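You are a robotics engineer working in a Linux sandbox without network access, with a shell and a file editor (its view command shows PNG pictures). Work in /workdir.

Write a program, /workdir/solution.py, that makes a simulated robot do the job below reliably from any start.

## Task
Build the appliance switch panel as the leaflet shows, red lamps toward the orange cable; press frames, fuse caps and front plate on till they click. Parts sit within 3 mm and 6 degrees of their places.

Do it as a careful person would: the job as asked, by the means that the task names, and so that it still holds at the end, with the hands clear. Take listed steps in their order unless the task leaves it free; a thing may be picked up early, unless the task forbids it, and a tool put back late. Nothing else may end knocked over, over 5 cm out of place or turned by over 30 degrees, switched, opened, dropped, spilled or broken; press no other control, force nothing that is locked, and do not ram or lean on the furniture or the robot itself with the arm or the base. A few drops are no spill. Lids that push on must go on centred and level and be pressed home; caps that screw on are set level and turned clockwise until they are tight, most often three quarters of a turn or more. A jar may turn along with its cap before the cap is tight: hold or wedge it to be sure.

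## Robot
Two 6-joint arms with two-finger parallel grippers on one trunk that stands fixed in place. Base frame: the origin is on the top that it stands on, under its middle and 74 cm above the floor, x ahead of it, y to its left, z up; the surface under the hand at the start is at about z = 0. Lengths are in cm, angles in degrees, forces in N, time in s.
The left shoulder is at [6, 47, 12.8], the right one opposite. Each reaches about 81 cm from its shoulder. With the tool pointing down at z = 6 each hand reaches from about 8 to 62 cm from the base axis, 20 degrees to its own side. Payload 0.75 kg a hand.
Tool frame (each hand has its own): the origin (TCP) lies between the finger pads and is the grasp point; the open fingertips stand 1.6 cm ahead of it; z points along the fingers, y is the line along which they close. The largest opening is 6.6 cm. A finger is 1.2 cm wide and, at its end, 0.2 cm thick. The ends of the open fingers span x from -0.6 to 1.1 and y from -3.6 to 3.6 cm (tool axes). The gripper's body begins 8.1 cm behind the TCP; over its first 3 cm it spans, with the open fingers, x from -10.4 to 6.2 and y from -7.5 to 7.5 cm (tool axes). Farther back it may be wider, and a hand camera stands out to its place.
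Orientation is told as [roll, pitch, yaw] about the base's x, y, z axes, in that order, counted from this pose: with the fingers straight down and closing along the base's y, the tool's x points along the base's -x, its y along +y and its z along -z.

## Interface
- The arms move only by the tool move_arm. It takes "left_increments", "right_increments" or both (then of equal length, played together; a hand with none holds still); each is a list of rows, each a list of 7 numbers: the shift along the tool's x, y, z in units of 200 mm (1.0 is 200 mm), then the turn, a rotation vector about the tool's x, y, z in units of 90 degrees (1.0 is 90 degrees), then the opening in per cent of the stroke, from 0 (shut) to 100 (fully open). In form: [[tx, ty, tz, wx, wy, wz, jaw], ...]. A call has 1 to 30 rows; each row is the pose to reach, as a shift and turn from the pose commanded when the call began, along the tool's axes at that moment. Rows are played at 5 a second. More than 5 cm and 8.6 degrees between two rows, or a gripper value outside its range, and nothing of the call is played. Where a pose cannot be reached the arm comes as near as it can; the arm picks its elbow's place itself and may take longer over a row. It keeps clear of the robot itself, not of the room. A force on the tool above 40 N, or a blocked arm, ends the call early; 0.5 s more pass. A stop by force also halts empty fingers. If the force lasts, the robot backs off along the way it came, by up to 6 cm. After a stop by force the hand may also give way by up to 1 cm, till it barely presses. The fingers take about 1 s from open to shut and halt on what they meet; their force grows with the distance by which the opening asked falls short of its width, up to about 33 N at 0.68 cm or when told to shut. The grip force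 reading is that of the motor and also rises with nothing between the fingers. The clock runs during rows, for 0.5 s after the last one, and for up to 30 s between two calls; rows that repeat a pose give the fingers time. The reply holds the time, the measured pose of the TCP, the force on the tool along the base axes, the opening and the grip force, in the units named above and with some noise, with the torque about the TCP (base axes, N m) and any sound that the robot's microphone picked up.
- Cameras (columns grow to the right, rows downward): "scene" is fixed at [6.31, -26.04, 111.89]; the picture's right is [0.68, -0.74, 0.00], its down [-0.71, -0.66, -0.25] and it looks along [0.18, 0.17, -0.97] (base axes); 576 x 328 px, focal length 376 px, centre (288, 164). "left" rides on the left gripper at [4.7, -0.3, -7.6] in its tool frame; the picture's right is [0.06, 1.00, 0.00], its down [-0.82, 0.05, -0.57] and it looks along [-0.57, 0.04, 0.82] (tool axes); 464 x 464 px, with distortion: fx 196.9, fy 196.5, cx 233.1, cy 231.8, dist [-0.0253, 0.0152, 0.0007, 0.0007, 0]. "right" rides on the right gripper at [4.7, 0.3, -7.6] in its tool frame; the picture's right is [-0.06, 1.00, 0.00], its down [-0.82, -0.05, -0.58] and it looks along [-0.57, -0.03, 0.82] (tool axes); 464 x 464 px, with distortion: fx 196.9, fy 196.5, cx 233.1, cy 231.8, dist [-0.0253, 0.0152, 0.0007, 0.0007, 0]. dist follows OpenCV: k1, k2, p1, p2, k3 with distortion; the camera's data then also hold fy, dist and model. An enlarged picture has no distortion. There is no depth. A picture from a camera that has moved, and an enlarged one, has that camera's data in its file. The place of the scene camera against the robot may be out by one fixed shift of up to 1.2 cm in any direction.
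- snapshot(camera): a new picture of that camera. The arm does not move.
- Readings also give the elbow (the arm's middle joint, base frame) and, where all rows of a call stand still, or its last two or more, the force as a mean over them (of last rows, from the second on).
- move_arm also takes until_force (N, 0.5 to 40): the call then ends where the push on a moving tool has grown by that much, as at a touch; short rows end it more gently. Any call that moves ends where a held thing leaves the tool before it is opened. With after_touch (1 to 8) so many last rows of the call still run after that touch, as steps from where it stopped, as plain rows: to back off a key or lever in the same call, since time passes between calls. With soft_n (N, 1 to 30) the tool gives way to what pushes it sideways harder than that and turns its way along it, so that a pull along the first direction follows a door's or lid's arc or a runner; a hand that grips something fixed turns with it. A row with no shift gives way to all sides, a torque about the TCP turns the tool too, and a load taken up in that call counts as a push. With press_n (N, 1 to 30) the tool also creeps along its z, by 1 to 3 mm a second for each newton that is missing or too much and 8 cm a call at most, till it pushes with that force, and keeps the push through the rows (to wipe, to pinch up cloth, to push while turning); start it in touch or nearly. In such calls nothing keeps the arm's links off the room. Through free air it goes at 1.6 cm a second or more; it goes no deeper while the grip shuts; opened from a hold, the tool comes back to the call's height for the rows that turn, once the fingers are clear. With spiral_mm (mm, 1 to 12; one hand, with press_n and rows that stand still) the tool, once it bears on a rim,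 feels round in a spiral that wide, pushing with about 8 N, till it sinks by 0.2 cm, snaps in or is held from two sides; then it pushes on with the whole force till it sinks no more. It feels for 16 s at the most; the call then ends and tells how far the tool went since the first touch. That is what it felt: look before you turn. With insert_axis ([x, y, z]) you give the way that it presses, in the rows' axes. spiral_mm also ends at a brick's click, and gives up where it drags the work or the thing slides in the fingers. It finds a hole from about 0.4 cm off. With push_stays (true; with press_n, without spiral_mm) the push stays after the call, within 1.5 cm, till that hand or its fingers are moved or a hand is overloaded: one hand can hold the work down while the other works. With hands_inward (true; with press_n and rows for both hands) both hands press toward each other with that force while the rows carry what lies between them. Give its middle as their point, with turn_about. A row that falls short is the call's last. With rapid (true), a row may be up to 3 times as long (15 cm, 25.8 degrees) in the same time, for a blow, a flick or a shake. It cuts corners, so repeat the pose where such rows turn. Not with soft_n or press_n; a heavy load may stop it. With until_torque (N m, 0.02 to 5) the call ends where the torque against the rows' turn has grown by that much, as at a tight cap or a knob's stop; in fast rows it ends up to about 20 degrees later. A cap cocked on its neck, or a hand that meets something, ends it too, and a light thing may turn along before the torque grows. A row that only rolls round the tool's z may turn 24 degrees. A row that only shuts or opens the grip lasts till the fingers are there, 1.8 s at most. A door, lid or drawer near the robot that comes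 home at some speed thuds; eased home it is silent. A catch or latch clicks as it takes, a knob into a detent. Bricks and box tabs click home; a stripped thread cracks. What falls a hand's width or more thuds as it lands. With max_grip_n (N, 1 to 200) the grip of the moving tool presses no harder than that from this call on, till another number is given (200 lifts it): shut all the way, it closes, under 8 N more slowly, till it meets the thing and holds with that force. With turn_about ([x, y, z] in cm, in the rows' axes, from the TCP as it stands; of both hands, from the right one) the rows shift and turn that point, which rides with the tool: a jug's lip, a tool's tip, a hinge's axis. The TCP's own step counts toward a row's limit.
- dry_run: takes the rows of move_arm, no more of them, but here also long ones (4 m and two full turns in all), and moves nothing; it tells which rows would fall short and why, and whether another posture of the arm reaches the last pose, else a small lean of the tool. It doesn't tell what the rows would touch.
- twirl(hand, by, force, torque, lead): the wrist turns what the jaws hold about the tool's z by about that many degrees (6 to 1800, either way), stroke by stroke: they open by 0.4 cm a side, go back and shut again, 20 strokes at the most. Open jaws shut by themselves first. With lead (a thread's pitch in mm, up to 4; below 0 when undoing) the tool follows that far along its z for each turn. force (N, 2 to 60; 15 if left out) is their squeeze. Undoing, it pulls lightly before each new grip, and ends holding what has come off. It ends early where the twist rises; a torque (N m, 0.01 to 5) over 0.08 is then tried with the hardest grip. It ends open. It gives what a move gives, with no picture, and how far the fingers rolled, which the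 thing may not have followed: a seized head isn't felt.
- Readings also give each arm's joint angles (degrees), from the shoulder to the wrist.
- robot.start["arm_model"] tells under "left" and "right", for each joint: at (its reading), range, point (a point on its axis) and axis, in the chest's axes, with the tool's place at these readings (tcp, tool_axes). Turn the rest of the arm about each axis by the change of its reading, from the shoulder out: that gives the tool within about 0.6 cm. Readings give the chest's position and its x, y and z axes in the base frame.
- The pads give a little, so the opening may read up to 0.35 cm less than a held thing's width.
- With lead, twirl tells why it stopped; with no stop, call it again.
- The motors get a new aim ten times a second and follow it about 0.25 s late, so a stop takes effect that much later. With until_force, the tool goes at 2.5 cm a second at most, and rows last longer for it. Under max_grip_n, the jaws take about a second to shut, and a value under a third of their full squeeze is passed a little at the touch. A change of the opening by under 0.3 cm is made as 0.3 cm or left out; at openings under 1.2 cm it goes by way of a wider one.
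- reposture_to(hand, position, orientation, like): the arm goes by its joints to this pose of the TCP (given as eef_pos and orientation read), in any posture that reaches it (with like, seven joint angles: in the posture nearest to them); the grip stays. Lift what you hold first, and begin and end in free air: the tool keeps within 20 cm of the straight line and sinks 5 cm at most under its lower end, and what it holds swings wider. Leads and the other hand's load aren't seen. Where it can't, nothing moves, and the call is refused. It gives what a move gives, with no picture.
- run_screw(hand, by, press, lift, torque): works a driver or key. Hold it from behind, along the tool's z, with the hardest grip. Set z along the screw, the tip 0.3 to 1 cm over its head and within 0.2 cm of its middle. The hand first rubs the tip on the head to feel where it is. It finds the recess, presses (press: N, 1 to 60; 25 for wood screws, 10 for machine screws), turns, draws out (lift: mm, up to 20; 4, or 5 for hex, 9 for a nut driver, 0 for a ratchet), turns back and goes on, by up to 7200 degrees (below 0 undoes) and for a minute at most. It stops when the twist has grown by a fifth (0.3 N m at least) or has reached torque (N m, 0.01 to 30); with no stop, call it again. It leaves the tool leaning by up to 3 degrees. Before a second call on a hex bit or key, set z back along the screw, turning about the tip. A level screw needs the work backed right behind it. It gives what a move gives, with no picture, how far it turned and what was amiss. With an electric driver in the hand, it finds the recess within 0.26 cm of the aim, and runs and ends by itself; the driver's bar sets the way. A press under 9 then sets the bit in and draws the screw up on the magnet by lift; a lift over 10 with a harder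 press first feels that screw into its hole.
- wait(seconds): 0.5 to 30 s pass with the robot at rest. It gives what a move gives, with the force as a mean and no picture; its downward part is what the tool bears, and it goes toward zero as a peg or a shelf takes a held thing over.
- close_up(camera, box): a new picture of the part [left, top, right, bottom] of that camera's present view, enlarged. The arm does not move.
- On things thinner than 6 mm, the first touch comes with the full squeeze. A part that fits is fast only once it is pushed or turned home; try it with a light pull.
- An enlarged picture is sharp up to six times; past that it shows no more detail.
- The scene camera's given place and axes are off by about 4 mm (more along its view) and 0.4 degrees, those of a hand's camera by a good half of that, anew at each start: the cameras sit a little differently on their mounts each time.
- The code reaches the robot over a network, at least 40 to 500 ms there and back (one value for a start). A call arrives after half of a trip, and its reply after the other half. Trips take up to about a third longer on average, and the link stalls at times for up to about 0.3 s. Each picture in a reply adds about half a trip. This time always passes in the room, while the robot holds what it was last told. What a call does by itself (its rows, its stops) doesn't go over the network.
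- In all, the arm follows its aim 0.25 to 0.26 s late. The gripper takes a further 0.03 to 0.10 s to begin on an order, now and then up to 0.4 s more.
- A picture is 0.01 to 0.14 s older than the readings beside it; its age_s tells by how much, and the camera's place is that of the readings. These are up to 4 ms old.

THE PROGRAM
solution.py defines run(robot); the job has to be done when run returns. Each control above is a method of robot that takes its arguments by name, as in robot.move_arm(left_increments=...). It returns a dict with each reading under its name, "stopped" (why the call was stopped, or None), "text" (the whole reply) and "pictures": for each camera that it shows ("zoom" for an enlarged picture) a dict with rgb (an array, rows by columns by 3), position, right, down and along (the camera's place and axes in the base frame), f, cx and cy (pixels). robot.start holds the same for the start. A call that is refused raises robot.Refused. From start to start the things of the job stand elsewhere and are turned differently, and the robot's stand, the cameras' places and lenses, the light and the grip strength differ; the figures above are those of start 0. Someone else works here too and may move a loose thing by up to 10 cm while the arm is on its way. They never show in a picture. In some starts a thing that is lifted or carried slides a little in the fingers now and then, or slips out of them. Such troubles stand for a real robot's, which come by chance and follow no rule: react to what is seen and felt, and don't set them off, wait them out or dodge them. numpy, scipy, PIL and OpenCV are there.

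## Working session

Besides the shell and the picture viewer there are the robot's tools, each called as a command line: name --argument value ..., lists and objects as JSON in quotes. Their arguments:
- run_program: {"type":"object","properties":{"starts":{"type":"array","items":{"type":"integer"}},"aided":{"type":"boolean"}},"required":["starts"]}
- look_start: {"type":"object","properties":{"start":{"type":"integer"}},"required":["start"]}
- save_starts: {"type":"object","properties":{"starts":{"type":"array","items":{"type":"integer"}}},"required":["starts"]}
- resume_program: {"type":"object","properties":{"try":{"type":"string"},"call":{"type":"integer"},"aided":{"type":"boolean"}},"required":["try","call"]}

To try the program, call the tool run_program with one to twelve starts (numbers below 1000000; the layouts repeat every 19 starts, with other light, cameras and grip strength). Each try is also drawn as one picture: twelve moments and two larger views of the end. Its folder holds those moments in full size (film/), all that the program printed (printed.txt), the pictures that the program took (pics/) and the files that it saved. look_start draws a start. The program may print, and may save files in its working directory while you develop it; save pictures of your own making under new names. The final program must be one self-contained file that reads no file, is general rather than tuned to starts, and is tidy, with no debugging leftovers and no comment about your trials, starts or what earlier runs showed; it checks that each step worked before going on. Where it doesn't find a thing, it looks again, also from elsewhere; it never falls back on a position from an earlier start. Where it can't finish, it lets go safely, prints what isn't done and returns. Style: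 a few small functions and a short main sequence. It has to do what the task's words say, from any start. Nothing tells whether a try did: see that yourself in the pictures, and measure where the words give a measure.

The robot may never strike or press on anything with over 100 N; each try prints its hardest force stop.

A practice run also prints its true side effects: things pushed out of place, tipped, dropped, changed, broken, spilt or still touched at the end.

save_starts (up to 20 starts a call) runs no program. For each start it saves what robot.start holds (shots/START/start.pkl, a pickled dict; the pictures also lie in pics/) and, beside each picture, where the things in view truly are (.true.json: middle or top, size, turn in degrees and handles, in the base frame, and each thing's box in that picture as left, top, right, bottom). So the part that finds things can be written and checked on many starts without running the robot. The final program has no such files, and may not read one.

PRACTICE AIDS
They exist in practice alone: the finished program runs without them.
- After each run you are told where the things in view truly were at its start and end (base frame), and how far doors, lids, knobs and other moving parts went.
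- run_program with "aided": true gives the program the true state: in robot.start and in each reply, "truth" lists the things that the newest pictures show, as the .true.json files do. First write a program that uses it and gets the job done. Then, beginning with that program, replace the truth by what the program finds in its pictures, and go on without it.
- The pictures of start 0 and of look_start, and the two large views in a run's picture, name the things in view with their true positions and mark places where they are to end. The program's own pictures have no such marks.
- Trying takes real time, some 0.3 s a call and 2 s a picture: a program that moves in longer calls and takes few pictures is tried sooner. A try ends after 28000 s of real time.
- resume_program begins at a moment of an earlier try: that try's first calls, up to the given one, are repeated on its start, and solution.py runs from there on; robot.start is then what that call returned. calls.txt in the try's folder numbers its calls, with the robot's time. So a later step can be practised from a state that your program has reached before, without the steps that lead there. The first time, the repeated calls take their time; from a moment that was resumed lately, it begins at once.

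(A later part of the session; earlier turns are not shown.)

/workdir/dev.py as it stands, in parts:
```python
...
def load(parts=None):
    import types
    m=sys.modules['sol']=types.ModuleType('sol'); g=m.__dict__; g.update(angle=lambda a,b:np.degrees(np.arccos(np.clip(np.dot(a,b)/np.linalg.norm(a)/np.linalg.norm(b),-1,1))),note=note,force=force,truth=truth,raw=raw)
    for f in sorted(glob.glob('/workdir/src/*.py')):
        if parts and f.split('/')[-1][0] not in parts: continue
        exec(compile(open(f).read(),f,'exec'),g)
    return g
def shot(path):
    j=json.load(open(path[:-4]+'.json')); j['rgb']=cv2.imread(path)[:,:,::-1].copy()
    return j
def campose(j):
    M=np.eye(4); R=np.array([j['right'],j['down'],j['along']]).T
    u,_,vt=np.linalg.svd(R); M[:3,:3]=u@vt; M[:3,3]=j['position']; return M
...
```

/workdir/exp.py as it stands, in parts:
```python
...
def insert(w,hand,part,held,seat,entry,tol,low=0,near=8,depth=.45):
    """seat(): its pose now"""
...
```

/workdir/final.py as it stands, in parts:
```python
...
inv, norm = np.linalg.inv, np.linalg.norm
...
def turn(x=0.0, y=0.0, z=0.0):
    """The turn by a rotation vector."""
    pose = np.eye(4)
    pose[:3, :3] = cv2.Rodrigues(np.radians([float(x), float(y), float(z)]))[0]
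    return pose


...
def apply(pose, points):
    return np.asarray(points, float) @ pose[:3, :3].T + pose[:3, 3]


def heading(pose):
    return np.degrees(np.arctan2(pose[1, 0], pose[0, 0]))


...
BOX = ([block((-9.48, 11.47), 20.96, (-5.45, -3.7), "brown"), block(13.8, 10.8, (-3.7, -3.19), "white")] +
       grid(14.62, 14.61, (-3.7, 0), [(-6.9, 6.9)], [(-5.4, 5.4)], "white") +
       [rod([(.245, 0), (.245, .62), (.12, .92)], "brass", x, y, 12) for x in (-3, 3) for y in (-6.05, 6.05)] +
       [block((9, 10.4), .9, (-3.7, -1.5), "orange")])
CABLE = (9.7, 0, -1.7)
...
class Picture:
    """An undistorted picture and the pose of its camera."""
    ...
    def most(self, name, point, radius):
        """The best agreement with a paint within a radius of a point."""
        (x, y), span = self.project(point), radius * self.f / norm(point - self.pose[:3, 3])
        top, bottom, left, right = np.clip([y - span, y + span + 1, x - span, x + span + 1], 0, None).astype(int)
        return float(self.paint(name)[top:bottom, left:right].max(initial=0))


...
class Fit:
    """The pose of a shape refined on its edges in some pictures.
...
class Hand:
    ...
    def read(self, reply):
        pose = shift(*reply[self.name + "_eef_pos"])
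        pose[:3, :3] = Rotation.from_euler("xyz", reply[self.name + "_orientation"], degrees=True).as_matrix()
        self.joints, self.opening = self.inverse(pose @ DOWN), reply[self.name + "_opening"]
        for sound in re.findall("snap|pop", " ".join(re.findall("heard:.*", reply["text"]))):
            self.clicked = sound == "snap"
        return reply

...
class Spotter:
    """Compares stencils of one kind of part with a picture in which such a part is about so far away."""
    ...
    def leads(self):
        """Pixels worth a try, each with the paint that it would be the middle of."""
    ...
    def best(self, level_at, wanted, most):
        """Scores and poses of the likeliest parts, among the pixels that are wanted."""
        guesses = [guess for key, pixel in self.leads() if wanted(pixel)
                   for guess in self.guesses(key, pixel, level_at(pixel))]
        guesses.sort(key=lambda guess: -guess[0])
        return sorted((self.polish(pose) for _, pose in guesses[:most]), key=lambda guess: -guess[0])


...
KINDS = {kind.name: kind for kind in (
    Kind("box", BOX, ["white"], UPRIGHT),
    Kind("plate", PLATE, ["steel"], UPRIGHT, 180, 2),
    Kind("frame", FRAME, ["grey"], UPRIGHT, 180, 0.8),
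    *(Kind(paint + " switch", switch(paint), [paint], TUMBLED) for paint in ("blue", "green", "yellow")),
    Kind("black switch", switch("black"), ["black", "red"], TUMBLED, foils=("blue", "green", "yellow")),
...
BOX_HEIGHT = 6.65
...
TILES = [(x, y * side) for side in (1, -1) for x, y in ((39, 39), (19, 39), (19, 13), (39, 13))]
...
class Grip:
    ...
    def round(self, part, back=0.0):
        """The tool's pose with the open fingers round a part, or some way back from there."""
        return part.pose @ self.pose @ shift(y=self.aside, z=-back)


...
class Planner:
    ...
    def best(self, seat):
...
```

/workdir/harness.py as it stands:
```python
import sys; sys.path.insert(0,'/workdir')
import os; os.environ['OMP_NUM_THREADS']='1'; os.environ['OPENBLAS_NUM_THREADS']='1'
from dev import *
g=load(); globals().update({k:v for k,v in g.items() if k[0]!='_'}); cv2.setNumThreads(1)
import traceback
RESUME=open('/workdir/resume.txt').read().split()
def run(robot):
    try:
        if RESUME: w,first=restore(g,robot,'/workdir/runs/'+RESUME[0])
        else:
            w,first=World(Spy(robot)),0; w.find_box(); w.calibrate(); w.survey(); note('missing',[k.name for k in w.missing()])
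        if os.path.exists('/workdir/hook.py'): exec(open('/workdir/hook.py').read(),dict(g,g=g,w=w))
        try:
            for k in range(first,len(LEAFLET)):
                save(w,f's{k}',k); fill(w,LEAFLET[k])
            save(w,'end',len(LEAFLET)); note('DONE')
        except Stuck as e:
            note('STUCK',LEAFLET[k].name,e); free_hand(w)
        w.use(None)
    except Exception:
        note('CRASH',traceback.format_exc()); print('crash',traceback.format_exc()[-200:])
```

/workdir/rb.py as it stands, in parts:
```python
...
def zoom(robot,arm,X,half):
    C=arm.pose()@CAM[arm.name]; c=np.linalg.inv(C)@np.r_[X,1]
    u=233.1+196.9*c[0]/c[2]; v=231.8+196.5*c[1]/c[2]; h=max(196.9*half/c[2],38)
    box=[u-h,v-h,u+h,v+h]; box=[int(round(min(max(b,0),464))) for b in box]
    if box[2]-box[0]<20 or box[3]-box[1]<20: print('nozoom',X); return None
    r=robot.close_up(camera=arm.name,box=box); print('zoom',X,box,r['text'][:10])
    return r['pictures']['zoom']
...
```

View /workdir/pics/m.png

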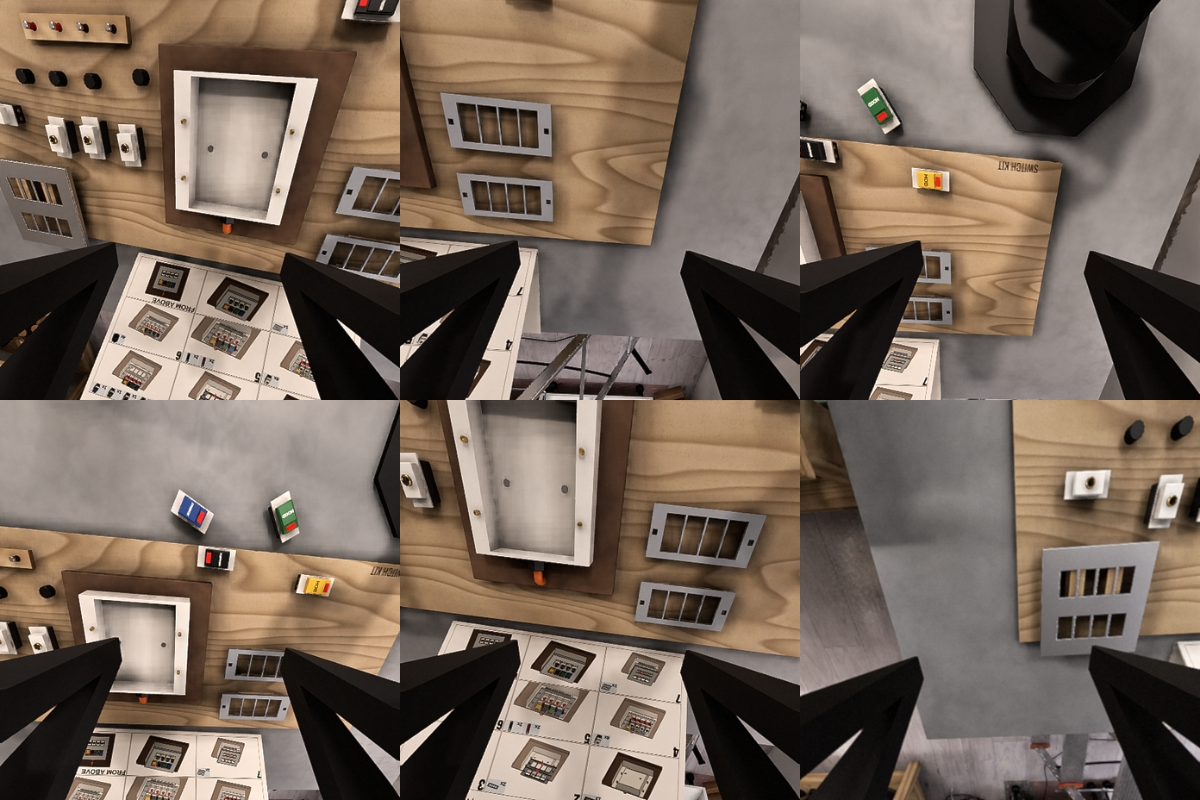

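```bash
cd /workdir; cat > /tmp/fb.py <<'E'
import sys; sys.path.insert(0,'/workdir')
from dev import *
g=load(); globals().update({k:v for k,v in g.items() if k[0]!='_'})
run=sys.argv[1]
fs=sorted(x for x in glob.glob(f'runs/{run}/pics/*.png') if 'zoom' in x)[:int(sys.argv[2])]
kind=KINDS['box']
for f,(x,y) in zip(fs,[(33,0)]+TILES+[(33,0)]*9):
    j=shot(f); P=Picture(j,campose(j)); sp=Spotter(P,kind,norm(P.pose[:3,3]-(x,y,5)))
    b=sp.best(lambda p:BOX_HEIGHT-5.45,lambda p:True,4)
    print(f[-12:],len(sp.leads()),[(round(float(s),2),p[:3,3].round(1).tolist(),round(heading(p))) for s,p in b])
    for s,pose in b[:1]:
        fits=[Fit([P],BOX,pose@turn(z=yaw),(),(2,2,2,5,5,5),1.5) for yaw in (0,90,180,270)]
        print('    ',[(round(float(f.share),2),round(heading(f.pose)),round(P.most('orange',apply(f.pose,CABLE),.6),2)) for f in fits])
E
python3 /tmp/fb.py 063_start157 9; grep -n "move_arm\|close_up" runs/063_start157/calls.txt | sed -n 12,40p | tr '\n' ';'
```

```text
004_zoom.png 6 []
006_zoom.png 6 []
009_zoom.png 23 [(0.41, [0.2, 27.8, 4.2], 90)]
     [(0.21, 89, 0.0), (0.17, -179, 0.0), (0.17, -91, 0.0), (0.16, 1, 0.02)]
011_zoom.png 22 []
014_zoom.png 7 []
018_zoom.png 19 []
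020_zoom.png 8 [(0.38, [1.9, -27.8, 3.8], -90), (0.37, [1.9, -28.0, 6.6], -87)]
     [(0.13, -90, 0.0), (0.15, 0, 0.01), (0.13, 90, 0.0), (0.18, 180, 0.0)]
023_zoom.png 27 [(0.36, [32.7, 8.6, 7.0], -90)]
     [(0.28, -90, 0.85), (0.5, 0, 0.0), (0.35, 89, 0.0), (0.44, 180, 0.87)]
027_zoom.png 6 []
12:12 21.6 s move_arm;13:13 24.2 s move_arm;14:14 24.3 s close_up;15:15 27.1 s move_arm;16:16 27.2 s close_up;17:17 30.0 s move_arm;18:18 30.1 s close_up;19:19 34.6 s move_arm;20:20 38.5 s move_arm;21:21 38.6 s close_up;22:22 42.7 s move_arm;23:23 42.8 s close_up;24:24 47.1 s move_arm;25:25 47.2 s close_up;26:26 51.5 s move_arm;27:27 51.6 s close_up;28:28 56.6 s move_arm;29:29 56.8 s close_up;30:30 57.0 s close_up;31:31 62.0 s move_arm;32:32 65.8 s move_arm;33:33 65.9 s close_up;34:34 71.1 s move_arm;35:35 71.2 s close_up;36:36 76.5 s move_arm;37:37 76.6 s close_up;38:38 81.3 s move_arm;39:39 81.4 s close_up;40:40 86.9 s move_arm;
```

```bash
cd /workdir; cp harness.py solution.py; echo "del LEAFLET[6:]" > hook.py; cat runs/063_start158/printed.txt | cut -c1-200 | head; grep -v "move_arm$\|close_up$" runs/063_start158/calls.txt | head -20; wc -l runs/063_start158/calls.txt
```

```text
Stopped because no part for it could be found and reached. Not done: yellow switch at x 3, y -3.81 in the box; fuse module at x -3, y 3.81 in the box; fuse module at x -3, y 1.27 in the box; fuse modu
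98 190.0 s wait
99 191.2 s reposture_to
136 250.2 s wait
137 251.3 s reposture_to
176 322.1 s wait
177 323.3 s reposture_to
201 374.5 s wait
202 375.7 s reposture_to
232 431.8 s wait
233 432.9 s reposture_to
256 481.9 s wait
257 483.1 s reposture_to
408 841.1 s wait
409 842.3 s reposture_to
410 runs/063_start158/calls.txt
```

run_program --starts '[158,162]'

```text
start 158: the program ran to its end; ended at 515 s after 274 calls; force stops 0; side effects: none; picture: runs/064_start158/film.png
truly, at the start (base frame, cm): fridge switch module middle [15.0, 14.2, 1.9], turned 4.0 degrees; fuse module middle [34.3, -9.0, 3.3], turned -86.0 degrees; cartridge fuse middle [23.0, -10.1, 2.5], turned -90.0 degrees; hood switch module middle [26.8, 42.8, 3.1], turned -141.0 degrees; fuse module middle [33.9, -14.6, 3.3], turned -89.0 degrees; cartridge fuse middle [23.0, -17.3, 2.5], turned -90.0 degrees; washer switch module middle [17.4, 26.5, 2.4], turned 106.0 degrees; fuse module middle [34.3, -20.2, 3.3], turned -92.0 degrees; cartridge fuse middle [23.0, -13.7, 2.5], turned -90.0 degrees; hob switch module middle [15.7, 7.9, 1.2], turned 150.0 degrees; fuse module middle [33.5, -29.8, 3.3], turned 62.0 degrees; cartridge fuse middle [23.0, -20.9, 2.5], turned -90.0 degrees; grid frame middle [45.5, 27.0, 2.3], turned -90.0 degrees; grid frame middle [36.7, 27.0, 2.3], turned -90.0 degrees; fuse cap middle [27.7, -9.0, 2.1], turned -90.0 degrees; fuse cap middle [27.7, -14.2, 2.1], turned -90.0 degrees
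truly, at the end (base frame, cm): fridge switch module middle [36.5, 9.8, 6.9], turned -90.0 degrees; fuse module middle [34.3, -9.0, 3.3], turned -86.0 degrees; hood switch module middle [36.5, 7.3, 6.9], turned -90.0 degrees; fuse module middle [33.9, -14.6, 3.3], turned -89.0 degrees; cartridge fuse middle [23.0, -17.3, 2.5], turned -90.0 degrees; washer switch module middle [36.5, 4.7, 6.9], turned -90.0 degrees; fuse module middle [34.3, -20.2, 3.3], turned -92.0 degrees; cartridge fuse middle [23.0, -13.7, 2.5], turned -90.0 degrees; hob switch module middle [36.5, 2.2, 6.9], turned -90.0 degrees; fuse module middle [33.5, -29.8, 3.3], turned 62.0 degrees; cartridge fuse middle [23.0, -20.9, 2.5], turned -90.0 degrees; grid frame middle [30.5, 6.0, 6.9], turned 90.0 degrees; grid frame middle [36.5, 6.0, 6.9], turned -90.0 degrees; fuse cap middle [27.7, -9.0, 2.1], turned -90.0 degrees; fuse cap middle [27.7, -14.2, 2.1], turned -90.0 degrees; fuse cap middle [27.7, -19.4, 2.1], turned -90.0 degrees

start 162: the program ran to its end; ended at 642 s after 410 calls; force stops 0; side effects: none; picture: runs/064_start162/film.png
truly, at the start (base frame, cm): fridge switch module middle [29.2, 33.8, 3.1], turned -165.0 degrees; fuse module middle [42.1, -31.2, 3.3], turned -42.0 degrees; cartridge fuse middle [23.0, -25.1, 2.5], turned -90.0 degrees; hood switch module middle [21.4, 20.2, 3.1], turned 83.0 degrees; fuse module middle [35.1, -30.9, 3.3], turned -99.0 degrees; cartridge fuse middle [23.0, -32.3, 2.5], turned -90.0 degrees; washer switch module middle [14.5, -14.9, 1.9], turned -13.0 degrees; fuse module middle [33.9, -23.4, 3.3], turned -177.0 degrees; cartridge fuse middle [23.0, -28.7, 2.5], turned -90.0 degrees; hob switch module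 middle [15.7, 30.0, 1.2], turned 148.0 degrees; fuse module middle [34.5, -38.1, 3.3], turned 9.0 degrees; cartridge fuse middle [23.0, -35.9, 2.5], turned -90.0 degrees; grid frame middle [45.5, 12.0, 2.3], turned -90.0 degrees; grid frame middle [36.7, 12.0, 2.3], turned -90.0 degrees; fuse cap middle [27.7, -24.0, 2.1], turned -90.0 degrees; fuse cap middle [27.7, -29.2, 2.1], turned -90.0 degrees
truly, at the end (base frame, cm): fridge switch module middle [36.5, -5.1, 6.9], turned -91.0 degrees; fuse module middle [42.1, -31.2, 3.3], turned -42.0 degrees; cartridge fuse middle [23.0, -25.1, 2.5], turned -90.0 degrees; hood switch module middle [36.4, -7.7, 6.9], turned -91.0 degrees; fuse module middle [35.1, -30.9, 3.3], turned -99.0 degrees; cartridge fuse middle [23.0, -32.3, 2.5], turned -90.0 degrees; washer switch module middle [36.4, -10.2, 6.9], turned -91.0 degrees; fuse module middle [33.9, -23.4, 3.3], turned -177.0 degrees; cartridge fuse middle [23.0, -28.7, 2.5], turned -90.0 degrees; hob switch module middle [36.3, -12.7, 6.9], turned -91.0 degrees; fuse module middle [34.5, -38.1, 3.3], turned 9.0 degrees; cartridge fuse middle [23.0, -35.9, 2.5], turned -90.0 degrees; grid frame middle [30.4, -8.9, 6.9], turned -90.0 degrees; grid frame middle [36.4, -8.9, 6.9], turned -91.0 degrees; fuse cap middle [27.7, -24.0, 2.1], turned -90.0 degrees; fuse cap middle [27.7, -29.2, 2.1], turned -90.0 degrees
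```

```bash
cd /workdir; cat > /tmp/pm.py <<'E'
import cv2,glob,numpy as np,sys,json
run,a,b=sys.argv[1],int(sys.argv[2]),int(sys.argv[3]); S=int(sys.argv[4]) if len(sys.argv)>4 else 230; C=int(sys.argv[5]) if len(sys.argv)>5 else 5
f=[x for x in sorted(glob.glob(f'runs/{run}/pics/*zoom.png')) if a<=int(x.split('/')[-1].split('_')[0])<=b]
ims=[]
for x in f:
    im=cv2.resize(cv2.imread(x),(S,S),interpolation=cv2.INTER_AREA); cv2.putText(im,x.split('/')[-1][:3],(2,16),0,.6,(0,255,255),2); ims.append(im)
ims+=[ims[0]*0]*(-len(ims)%C)
cv2.imwrite('pics/m.png',np.vstack([np.hstack(ims[k:k+C]) for k in range(0,len(ims),C)])); print(len(f))
E
ls runs/063_start158/pics/*zoom.png | wc -l; ls runs/063_start158/pics/ | tail -3; ls runs/063_start158/film; grep close_up runs/063_start158/calls.txt | awk '{printf "%s:%s ", $1, $2}' | cut -c 700-; ls runs/063_start158/pics/*zoom.png | sed 's/.*\///;s/_zoom.png//' | tr '\n' ' ' | cut -c 250-
```

```text
170
454_zoom.png
457_zoom.json
457_zoom.png
00_0s.png
01_38s.png
02_68s.png
03_105s.png
04_153s.png
05_196s.png
06_278s.png
07_350s.png
08_491s.png
09_678s.png
10_755s.png
11_845s.png
87.8 159:290.9 162:296.0 164:298.5 167:307.4 168:308.4 178:323.7 179:324.7 182:333.7 184:336.5 187:341.8 189:344.3 191:350.6 192:351.6 197:367.4 198:368.5 203:376.1 204:377.1 207:386.1 209:389.3 212:394.6 214:397.1 217:406.0 218:407.1 227:423.2 228:424.3 229:425.8 234:433.4 235:434.4 238:443.7 240:449.8 242:455.8 244:458.8 251:470.1 253:472.6 259:488.4 261:491.9 264:501.1 267:509.6 269:513.2 272:521.5 275:528.4 278:536.2 281:544.0 283:548.5 286:556.1 288:559.7 291:567.4 293:570.9 296:578.8 298:583.6 300:587.1 303:593.5 306:599.8 309:607.5 311:611.0 314:620.1 317:628.7 319:632.3 322:640.5 325:647.4 328:655.0 331:662.9 333:667.4 336:675.0 338:678.5 341:686.1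 343:689.6 346:697.5 348:702.4 350:705.8 353:712.3 356:718.6 359:726.3 361:729.8 364:738.9 367:747.0 369:750.5 372:759.0 375:765.9 378:773.6 381:781.2 383:785.7 386:793.4 388:796.9 391:804.6 393:808.1 396:815.9 398:821.0 400:824.5 403:831.0 406:837.4 
27 142 143 146 148 151 153 156 157 158 168 169 170 172 173 187 189 191 195 197 200 201 212 213 217 219 222 224 227 228 233 234 240 241 244 246 250 252 255 256 266 267 268 273 274 278 280 282 284 292 294 300 303 306 309 311 315 318 321 324 327 330 332 335 337 341 343 345 348 351 354 357 360 363 365 368 372 375 378 380 383 386 389 391 394 396 398 401 405 408 410 413 416 418 422 425 428 431 433 436 439 442 444 447 449 451 454 457 
```

```bash
cd /workdir; python3 /tmp/pm.py 063_start158 273 312 250 5
```

```text
13
```

View /workdir/pics/m.png

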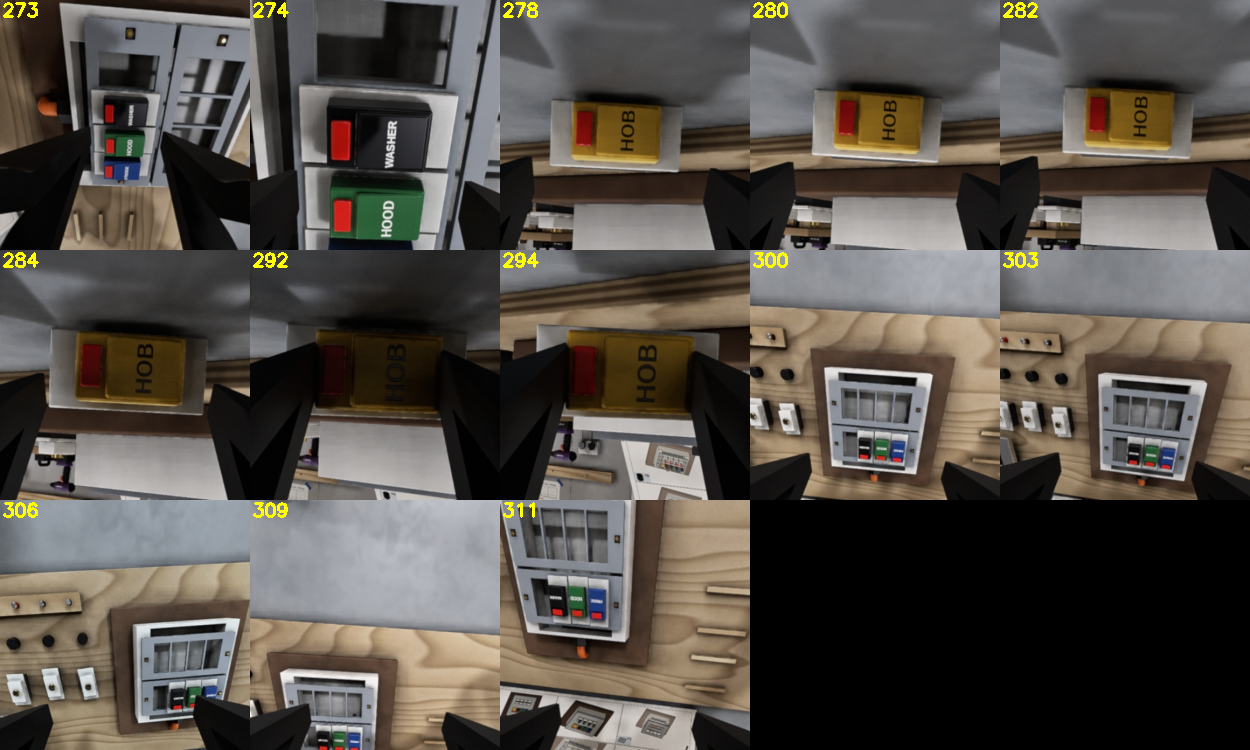

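```bash
cd /workdir; for r in 044_start93 052_start120 064_start158; do echo == $r; grep -A14 "PLAN yellow" runs/$r/log.txt | grep -v "^scan\|^panel\|truth" | cut -c1-170 | head -24; done; sed -n 249,258p runs/063_start158/calls.txt; cat slides.py | head -30
```

```text
== 044_start93
PLAN yellow switch at x 3, y -3.81 in the box [15.59 -2.7   1.15] left 42 3.17 0.0 8.93 False [13.  4.  0.]
recognise yellow switch [15.9  -2.69  1.26] 86 35 0.63 0.63 #84
recognise yellow switch [15.9  -2.69  1.2 ] 86 35 0.45 0.45 #85
shut 3.08 [ 0.17 -0.04  0.07]
held 0.42 [ 0.16 -0.04  0.    0.14 -0.05  0.57] 0.42 [ 0.16 -0.04  0.    0.14 -0.05  0.57]  #86
  [269] move_arm  523.1 | stopped in row 4 (left hand): the held thing left the tool; the commanded pose is now the measured one
MISHAP it slipped out of the fingers
recognise yellow switch [17.15 -6.2   1.66] 83 52 0.72 0.72 #88
PLAN yellow switch at x 3, y -3.81 in the box [17.15 -6.2   1.66] left -90 3.95 0.0 4.77 False [24.    8.    2.28]
recognise yellow switch [17.52 -5.76  1.75] 84 53 0.65 0.65 #89
PLAN yellow switch at x 3, y -3.81 in the box [17.52 -5.76  1.75] right -90 3.95 0.0 4.88 False [ 13.   -12.     1.08]
recognise yellow switch [17.51 -5.87  1.68] 84 53 0.67 0.67 #90
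recognise yellow switch [17.49 -5.86  1.7 ] 84 54 0.63 0.63 #91
shut 3.88 [-0.05  0.14  0.18]
held 0.36 [ 0.02 -0.01  0.   -0.2  -0.05  0.56] 0.36 [ 0.02 -0.01  0.   -0.2  -0.05  0.56]  #92
held 0.46 [-0.01 -0.    0.    0.01 -0.08  0.02] 0.46 [-0.01 -0.    0.    0.01 -0.08  0.02]  #93
held 0.41 [ 0.   -0.01  0.2   0.52  0.02 -0.44] 0.41 [ 0.   -0.01  0.2   0.52  0.02 -0.44]  #94
PLAN yellow switch at x 3, y -3.81 in the box [ 11.41 -12.92   1.21] right 30 3.17 0.0 5.7 False [ 13. -16.   0.]
recognise yellow switch [ 11.58 -12.96   1.17] 86 -60 0.61 0.61 #95
recognise yellow switch [ 11.58 -12.96   1.18] 86 -60 0.40 0.40 #96
shut 3.08 [ 0.02  0.06 -0.01]
held 0.56 [-0.09 -0.01 -0.02 -0.51 -0.03 -0.25] 0.56 [-0.09 -0.01 -0.02 -0.51 -0.03 -0.25]  #97
held 0.59 [ 0.    0.    0.   -0.08  0.04 -0.19] 0.59 [ 0.    0.    0.   -0.08  0.04 -0.19]  #98
held 0.56 [-0.   -0.01 -0.07  0.19  0.07 -0.06] 0.56 [-0.   -0.01 -0.07  0.19  0.07 -0.06]  #99
== 052_start120
PLAN yellow switch at x 3, y -3.81 in the box [15.19  8.17  0.83] left 30 3.17 0.0 4.05 True [ 3.   -3.81 -1.55]
recognise yellow switch [14.63  7.97  1.27] 67 -121 0.48 0.48 #79
PLAN yellow switch at x 3, y -3.81 in the box [14.63  7.97  1.27] left 12 3.17 0.0 1.45 True [ 3.   -3.81 -1.55]
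recognise yellow switch [14.76  7.94  1.44] 86 -121 0.63 0.63 #80
PLAN yellow switch at x 3, y -3.81 in the box [14.76  7.94  1.44] left 30 3.17 0.0 3.89 True [ 3.   -3.81 -1.55]
recognise yellow switch [14.78  7.89  1.42] 86 -120 0.57 0.57 #81
recognise yellow switch [14.86  7.92  1.35] 86 -120 0.42 0.42 #82
shut 3.1 [ 0.1   0.16 -0.32]
held 0.17 [-0.08 -0.03 -0.   -0.2   0.02  0.24] 0.17 [-0.08 -0.03 -0.   -0.2   0.02  0.24]  #83
  [254] move_arm  393.7 | stopped in row 4 (left hand): the held thing left the tool; the commanded pose is now the measured one
MISHAP it slipped out of the fingers
recognise yellow switch [15.31  9.17  1.42] 86 -118 0.79 0.79 #85
PLAN yellow switch at x 3, y -3.81 in the box [15.31  9.17  1.42] left 30 3.17 0.0 3.9 True [ 3.   -3.81 -1.55]
recognise yellow switch [14.8   8.93  1.42] 86 -118 0.60 0.60 #86
recognise yellow switch [14.89  8.93  1.37] 86 -118 0.43 0.43 #87
shut 3.08 [-0.    0.13 -0.19]
held 0.18 [-0.04  0.    0.   -0.1   0.   -0.11] 0.18 [-0.04  0.    0.   -0.1   0.   -0.11]  #88
held 0.6 [-0.   -0.01  0.07 -0.1   0.01  0.13] 0.6 [-0.   -0.01  0.07 -0.1   0.01  0.13]  #89
  [274] move_arm  426.1 | heard: thud / stopped in row 9 (left hand): the held thing left the tool; the commanded pose is now the measured one
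MISHAP it slipped out of the fingers
recognise yellow switch [16.85  0.43  0.93] 96 -110 0.72 0.72 #91
STUCK yellow switch at x 3, y -3.81 in the box no part for it could be found and reached
== 064_start158
PLAN yellow switch at x 3, y -3.81 in the box [15.1   8.22  0.82] left 30 3.17 0.0 4.04 True [ 3.   -3.81 -1.55]
recognise yellow switch [14.86  7.99  1.25] 69 -119 0.54 0.54 #83
PLAN yellow switch at x 3, y -3.81 in the box [14.86  7.99  1.25] left 12 3.17 0.0 1.51 True [ 3.   -3.81 -1.55]
recognise yellow switch [14.94  7.92  1.4 ] 86 -119 0.68 0.68 #84
PLAN yellow switch at x 3, y -3.81 in the box [14.94  7.92  1.4 ] left 30 3.17 0.0 3.94 True [ 3.   -3.81 -1.55]
recognise yellow switch [14.83  7.95  1.42] 86 -120 0.63 0.63 #85
recognise yellow switch [14.9   7.97  1.36] 86 -120 0.38 0.38 #86
shut 3.09 [0.04 0.01 0.05]
held 0.19 [-0.01 -0.01 -0.   -0.1  -0.   -0.1 ] 0.19 [-0.01 -0.01 -0.   -0.1  -0.   -0.1 ]  #87
held 0.59 [-0.   -0.    0.08  0.39  0.03  0.17] 0.59 [-0.   -0.    0.08  0.39  0.03  0.17]  #88
held 0.68 [ 0.    0.01 -0.01  0.14  0.07 -0.22] 0.68 [ 0.    0.01 -0.01  0.14  0.07 -0.22]  #89
over [-0.02 -0.02  2.55 -0.03 -0.05 -0.2 ] [ 1.4 -1.4 -3.7]
peck [ 0.05 -0.03  1.72] [-3.3  3.2  0.3]
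down [ 0.03 -0.06 -0.07] [1.  0.4 3.3]
seen [ 0.03 -0.06 -0.07 -0.07 -0.07  0.31]
seated yellow switch 0.73 [ 0.01  0.   -0.02  0.47 -0.25  0.2 ] 0.72 [ 0.01 -0.   -0.02  0.33 -0.25  0.2 ]  #92
249 467.2 s move_arm
250 469.6 s move_arm
251 470.1 s close_up
252 472.1 s move_arm
253 472.6 s close_up
254 478.6 s move_arm
255 480.4 s move_arm
256 481.9 s wait
257 483.1 s reposture_to
258 487.9 s move_arm
"""dev: change of the in-hand pose between looks"""
import sys; sys.path.insert(0,'/workdir')
from dev import *
import os
g=load('a'); globals().update({k:v for k,v in g.items() if k[0]!='_'})
for run in sorted(glob.glob('runs/'+sys.argv[1])):
    prev=None; out=[]
    for n in range(len(os.listdir(f'{run}/notes'))):
        k=pickle.load(open(f'{run}/notes/{n:03d}.pkl','rb'))
        if k['text'].startswith('held'):
            M=inv(k['fingers'][1])@k['pose']; M[:3,3]=(4.7,0,-7.6); H=shift(-.27,0,-1.6)@M@inv(k['pose'])@k['found']
            if prev is not None:
                d=untwist(H@inv(prev))
                if norm(d[:3])>float(sys.argv[2]) or norm(d[3:])>2: out.append(f"  #{n} {k['kind']} {d}")
            prev=H
        elif k['text'].startswith('rec'): prev=None
    print(run); print('\n'.join(out))
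```

```bash
cd /workdir; echo == 162; grep -A60 "PLAN yellow" runs/064_start162/log.txt | grep -v "^panel\|truth" | cut -c1-150 | head -70; grep "recognise yellow" runs/064_start162/log.txt | head -2; ls runs/063_start162/pics | tail -2; python3 /tmp/pm.py 063_start162 255 400 200 6
```

```text
== 162
PLAN yellow switch at x 3, y -3.81 in the box [15.34 29.94  0.89] left 100 3.95 0.0 4.87 False [24.   12.    2.28]
recognise yellow switch [15.61 30.1   1.31] 86 -122 0.74 0.74 #87
recognise yellow switch [15.64 30.09  1.45] 86 -122 0.72 0.72 #88
shut 3.86 [-0.03  0.1   0.01]
held 0.62 [ 0.   -0.02 -0.    0.24 -0.05 -0.36] 0.62 [ 0.   -0.02 -0.    0.24 -0.05 -0.36]  #89
held 0.59 [-0.   -0.01  0.    0.2  -0.07  0.02] 0.59 [-0.   -0.01  0.    0.2  -0.07  0.02]  #90
held 0.57 [ 0.    0.01 -0.02  0.08  0.07 -0.02] 0.57 [ 0.    0.01 -0.02  0.08  0.07 -0.02]  #91
PLAN yellow switch at x 3, y -3.81 in the box [25.59 12.92  2.41] left 30 3.17 0.0 6.17 False [13.  4.  0.]
recognise yellow switch [25.7  12.95  2.67] 86 120 0.45 0.45 #92
MISHAP it is not where it was seen
scan [25.59 12.92  2.  ] #93
recognise yellow switch [25.54 12.95  3.08] 86 119 0.79 0.79 #94
PLAN yellow switch at x 3, y -3.81 in the box [25.54 12.95  3.08] left 30 3.17 1 6.07 False [13.  4.  0.]
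recognise yellow switch [25.72 12.96  2.66] 86 119 0.44 0.44 #95
MISHAP it is not where it was seen
scan [25.54 12.95  2.  ] #96
recognise yellow switch [25.51 12.95  3.  ] 86 119 0.81 0.81 #97
PLAN yellow switch at x 3, y -3.81 in the box [25.51 12.95  3.  ] left 30 3.17 -1 6.11 False [13.  4.  0.]
recognise yellow switch [25.69 12.94  2.7 ] 86 120 0.45 0.45 #98
MISHAP it is not where it was seen
scan [25.51 12.95  2.  ] #99
recognise yellow switch [25.49 12.96  3.03] 86 119 0.80 0.80 #100
PLAN yellow switch at x 3, y -3.81 in the box [25.49 12.96  3.03] left -42 3.17 1 6.49 False [13.  4.  0.]
recognise yellow switch [25.72 12.93  2.68] 86 120 0.77 0.77 #101
recognise yellow switch [25.73 12.95  2.67] 86 120 0.73 0.73 #102
PLAN yellow switch at x 3, y -3.81 in the box [25.24 13.82  2.67] left 30 3.17 1 6.13 False [13.  4.  0.]
recognise yellow switch [24.94 13.58  2.64] 86 128 0.50 0.50 #103
recognise yellow switch [25.   13.58  2.68] 86 128 0.44 0.44 #104
PLAN yellow switch at x 3, y -3.81 in the box [25.55 12.79  2.64] left -42 3.17 1 6.59 False [13.  4.  0.]
recognise yellow switch [25.11 12.48  2.71] 86 129 0.76 0.76 #105
recognise yellow switch [25.11 12.47  2.65] 86 129 0.75 0.75 #106
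PLAN yellow switch at x 3, y -3.81 in the box [24.48 13.25  2.65] left 30 3.17 0.0 6.11 False [13.  4.  0.]
recognise yellow switch [24.15 12.92  2.68] 86 136 0.49 0.49 #107
recognise yellow switch [24.2  12.96  2.66] 86 138 0.35 0.35 #108
shut 3.08 [ 0.08 -0.03  0.08]
held 0.63 [ 0.05 -0.   -0.01  0.41 -0.06 -0.09] 0.63 [ 0.05 -0.   -0.01  0.41 -0.06 -0.09]  #109
  [339] move_arm  518.7 | stopped in row 4 (left hand): the held thing left the tool; the commanded pose is now the measured one
MISHAP it slipped out of the fingers
scan [25.91 14.34  2.  ] #110
recognise yellow switch [24.87 13.91  2.98] 86 132 0.80 0.80 #111
PLAN yellow switch at x 3, y -3.81 in the box [24.87 13.91  2.98] left 30 3.17 1 6.08 False [13.  4.  0.]
recognise yellow switch [25.05 13.88  2.67] 86 132 0.44 0.44 #112
MISHAP it is not where it was seen
scan [24.87 13.91  2.  ] #113
recognise yellow switch [24.9  13.88  3.04] 86 132 0.83 0.83 #114
PLAN yellow switch at x 3, y -3.81 in the box [24.9  13.88  3.04] left 30 3.17 -1 6.12 False [13.  4.  0.]
recognise yellow switch [25.03 13.85  2.7 ] 86 132 0.46 0.46 #115
recognise yellow switch [25.06 13.83  2.68] 86 133 0.39 0.39 #116
PLAN yellow switch at x 3, y -3.81 in the box [24.36 14.59  2.7 ] left 30 3.17 0.0 6.14 False [13.  4.  0.]
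recognise yellow switch [24.2  14.28  2.69] 86 139 0.48 0.48 #117
recognise yellow switch [24.26 14.31  2.65] 86 140 0.36 0.36 #118
shut 3.08 [-0.18 -0.03 -0.24]
held 0.26 [ 0.12  0.01  0.   -0.21  0.   -0.14] 0.26 [ 0.12  0.01  0.   -0.21  0.   -0.14]  #119
held 0.47 [ 0.   -0.01  0.03 -0.57 -0.08 -0.24] 0.47 [ 0.   -0.01  0.03 -0.57 -0.08 -0.24]  #120
held 0.65 [-0.   -0.    0.15 -0.09  0.08 -0.25] 0.65 [-0.   -0.    0.15 -0.09  0.08 -0.25]  #121
PLAN yellow switch at x 3, y -3.81 in the box [13.    4.    1.84] right 0 3.17 0.0 0.98 True [ 3.   -3.81 -1.55]
recognise yellow switch [12.69  4.65  1.94] 0 -59 0.74 0.74 #122
recognise yellow switch [12.71  4.65  1.94] 0 -59 0.71 0.71 #123
shut 3.08 [-0.   -0.11 -0.11]
held 0.48 [-0.06 -0.02 -0.   -0.05  0.12 -0.19] 0.48 [-0.06 -0.02 -0.   -0.05  0.12 -0.19]  #124
held 0.5 [ 0.   -0.   -0.01 -0.13  0.15 -0.08] 0.5 [ 0.   -0.   -0.01 -0.13  0.15 -0.08]  #125
held 0.45 [ 0.   -0.   -0.   -0.34  0.06 -0.07] 0.45 [ 0.   -0.   -0.   -0.34  0.06 -0.07]  #126
over [-0.04 -0.06  2.41 -0.15 -0.34  0.34] [5.  6.6 0.3]
peck [-0.09 -0.03  1.53] [-1.1 -1.8  2. ]
down [-0.01  0.01  0.05] [-0.4  0.5  9. ]
seen [-0.01  0.01  0.05  0.11 -0.01  0.14]
seated yellow switch 0.77 [-0.08  0.08  0.01  0.9  -0.16 -0.17] 0.77 [-0.08  0.08  0.02  0.95 -0.15 -0.16]  #129
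saved end at call 409 t 637.1 cpu 86
DONE
recognise yellow switch [15.34 29.94  0.89] 86 -123 0.75 0.75 #8
recognise yellow switch [15.61 30.1   1.31] 86 -122 0.74 0.74 #87
307_zoom.json
307_zoom.png
14
```

View /workdir/pics/m.png

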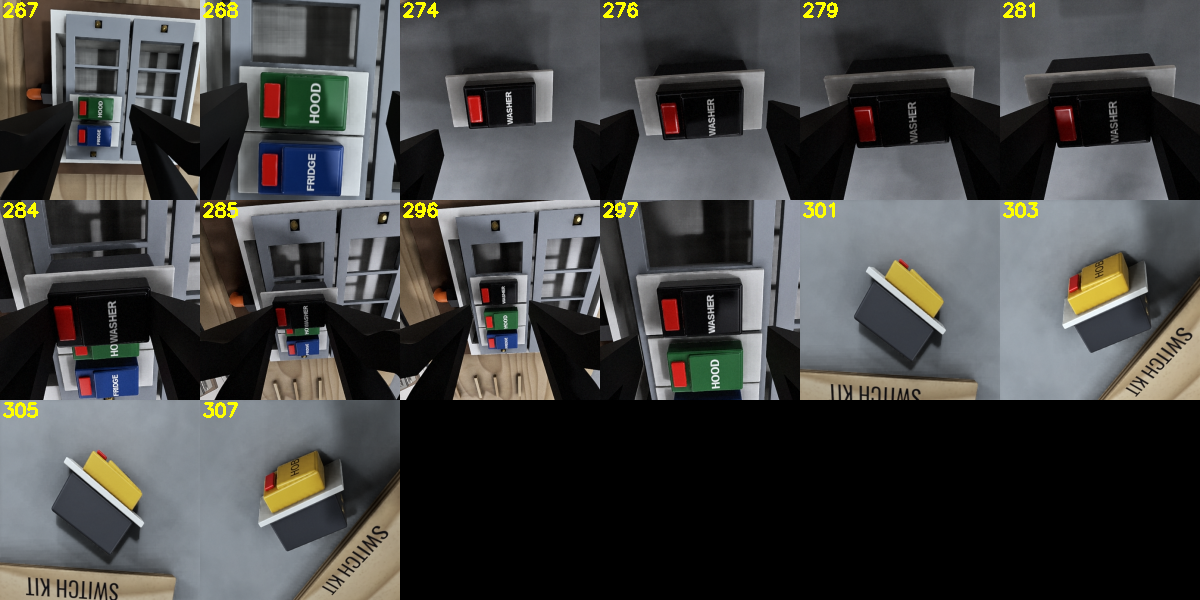

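```bash
cd /workdir; cat > /tmp/tumb.py <<'E'
import glob,re,sys
for f in sorted(glob.glob('runs/0[2-9]*_start*/log.txt')):
    if int(f[5:8])<int(sys.argv[1]): continue
    t=open(f).read()
    for blk in t.split('PLAN ')[1:]:
        L=blk.split('\n'); 
        if 'switch' not in L[0] and 'module' not in L[0]: continue
        if not any(l.startswith('shut') for l in L): continue
        rec=[l for l in L[:[l.startswith('shut') for l in L].index(True)] if l.startswith('recognise')]
        tilt=int(re.search(r'\] (\d+) ',rec[-1]).group(1))
        if tilt<45: continue
        p=re.search(r'\] (\w+) (-?\d+) ([\d.]+) (\S+) (\S+) (\w+)',L[0]).groups()
        shut=[l for l in L if l.startswith('shut')][0]
        held=[re.findall(r'\[(.*?)\]',l)[-1].split() for l in L if l.startswith('held')]
        print(f[5:-8].replace('_start','/'),tilt,*p[:3],p[5][0],shut[5:].replace('  ',' '),'|',' '.join(f'{float(h[2]):.2f}/{float(h[4]):.0f}' for h in held[1:4]),*[l[7:20] for l in L if l.startswith('MISHAP')])
E
python3 /tmp/tumb.py 26
```

```text
Traceback (most recent call last):
  File "/tmp/tumb.py", line 12, in <module>
    p=re.search(r'\] (\w+) (-?\d+) ([\d.]+) (\S+) (\S+) (\w+)',L[0]).groups()
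      ^^^^^^^^^^^^^^^^^^^^^^^^^^^^^^^^^^^^^^^^^^^^^^^^^^^^^^^^^^^^^^^^^^^^^
AttributeError: 'NoneType' object has no attribute 'groups'
```

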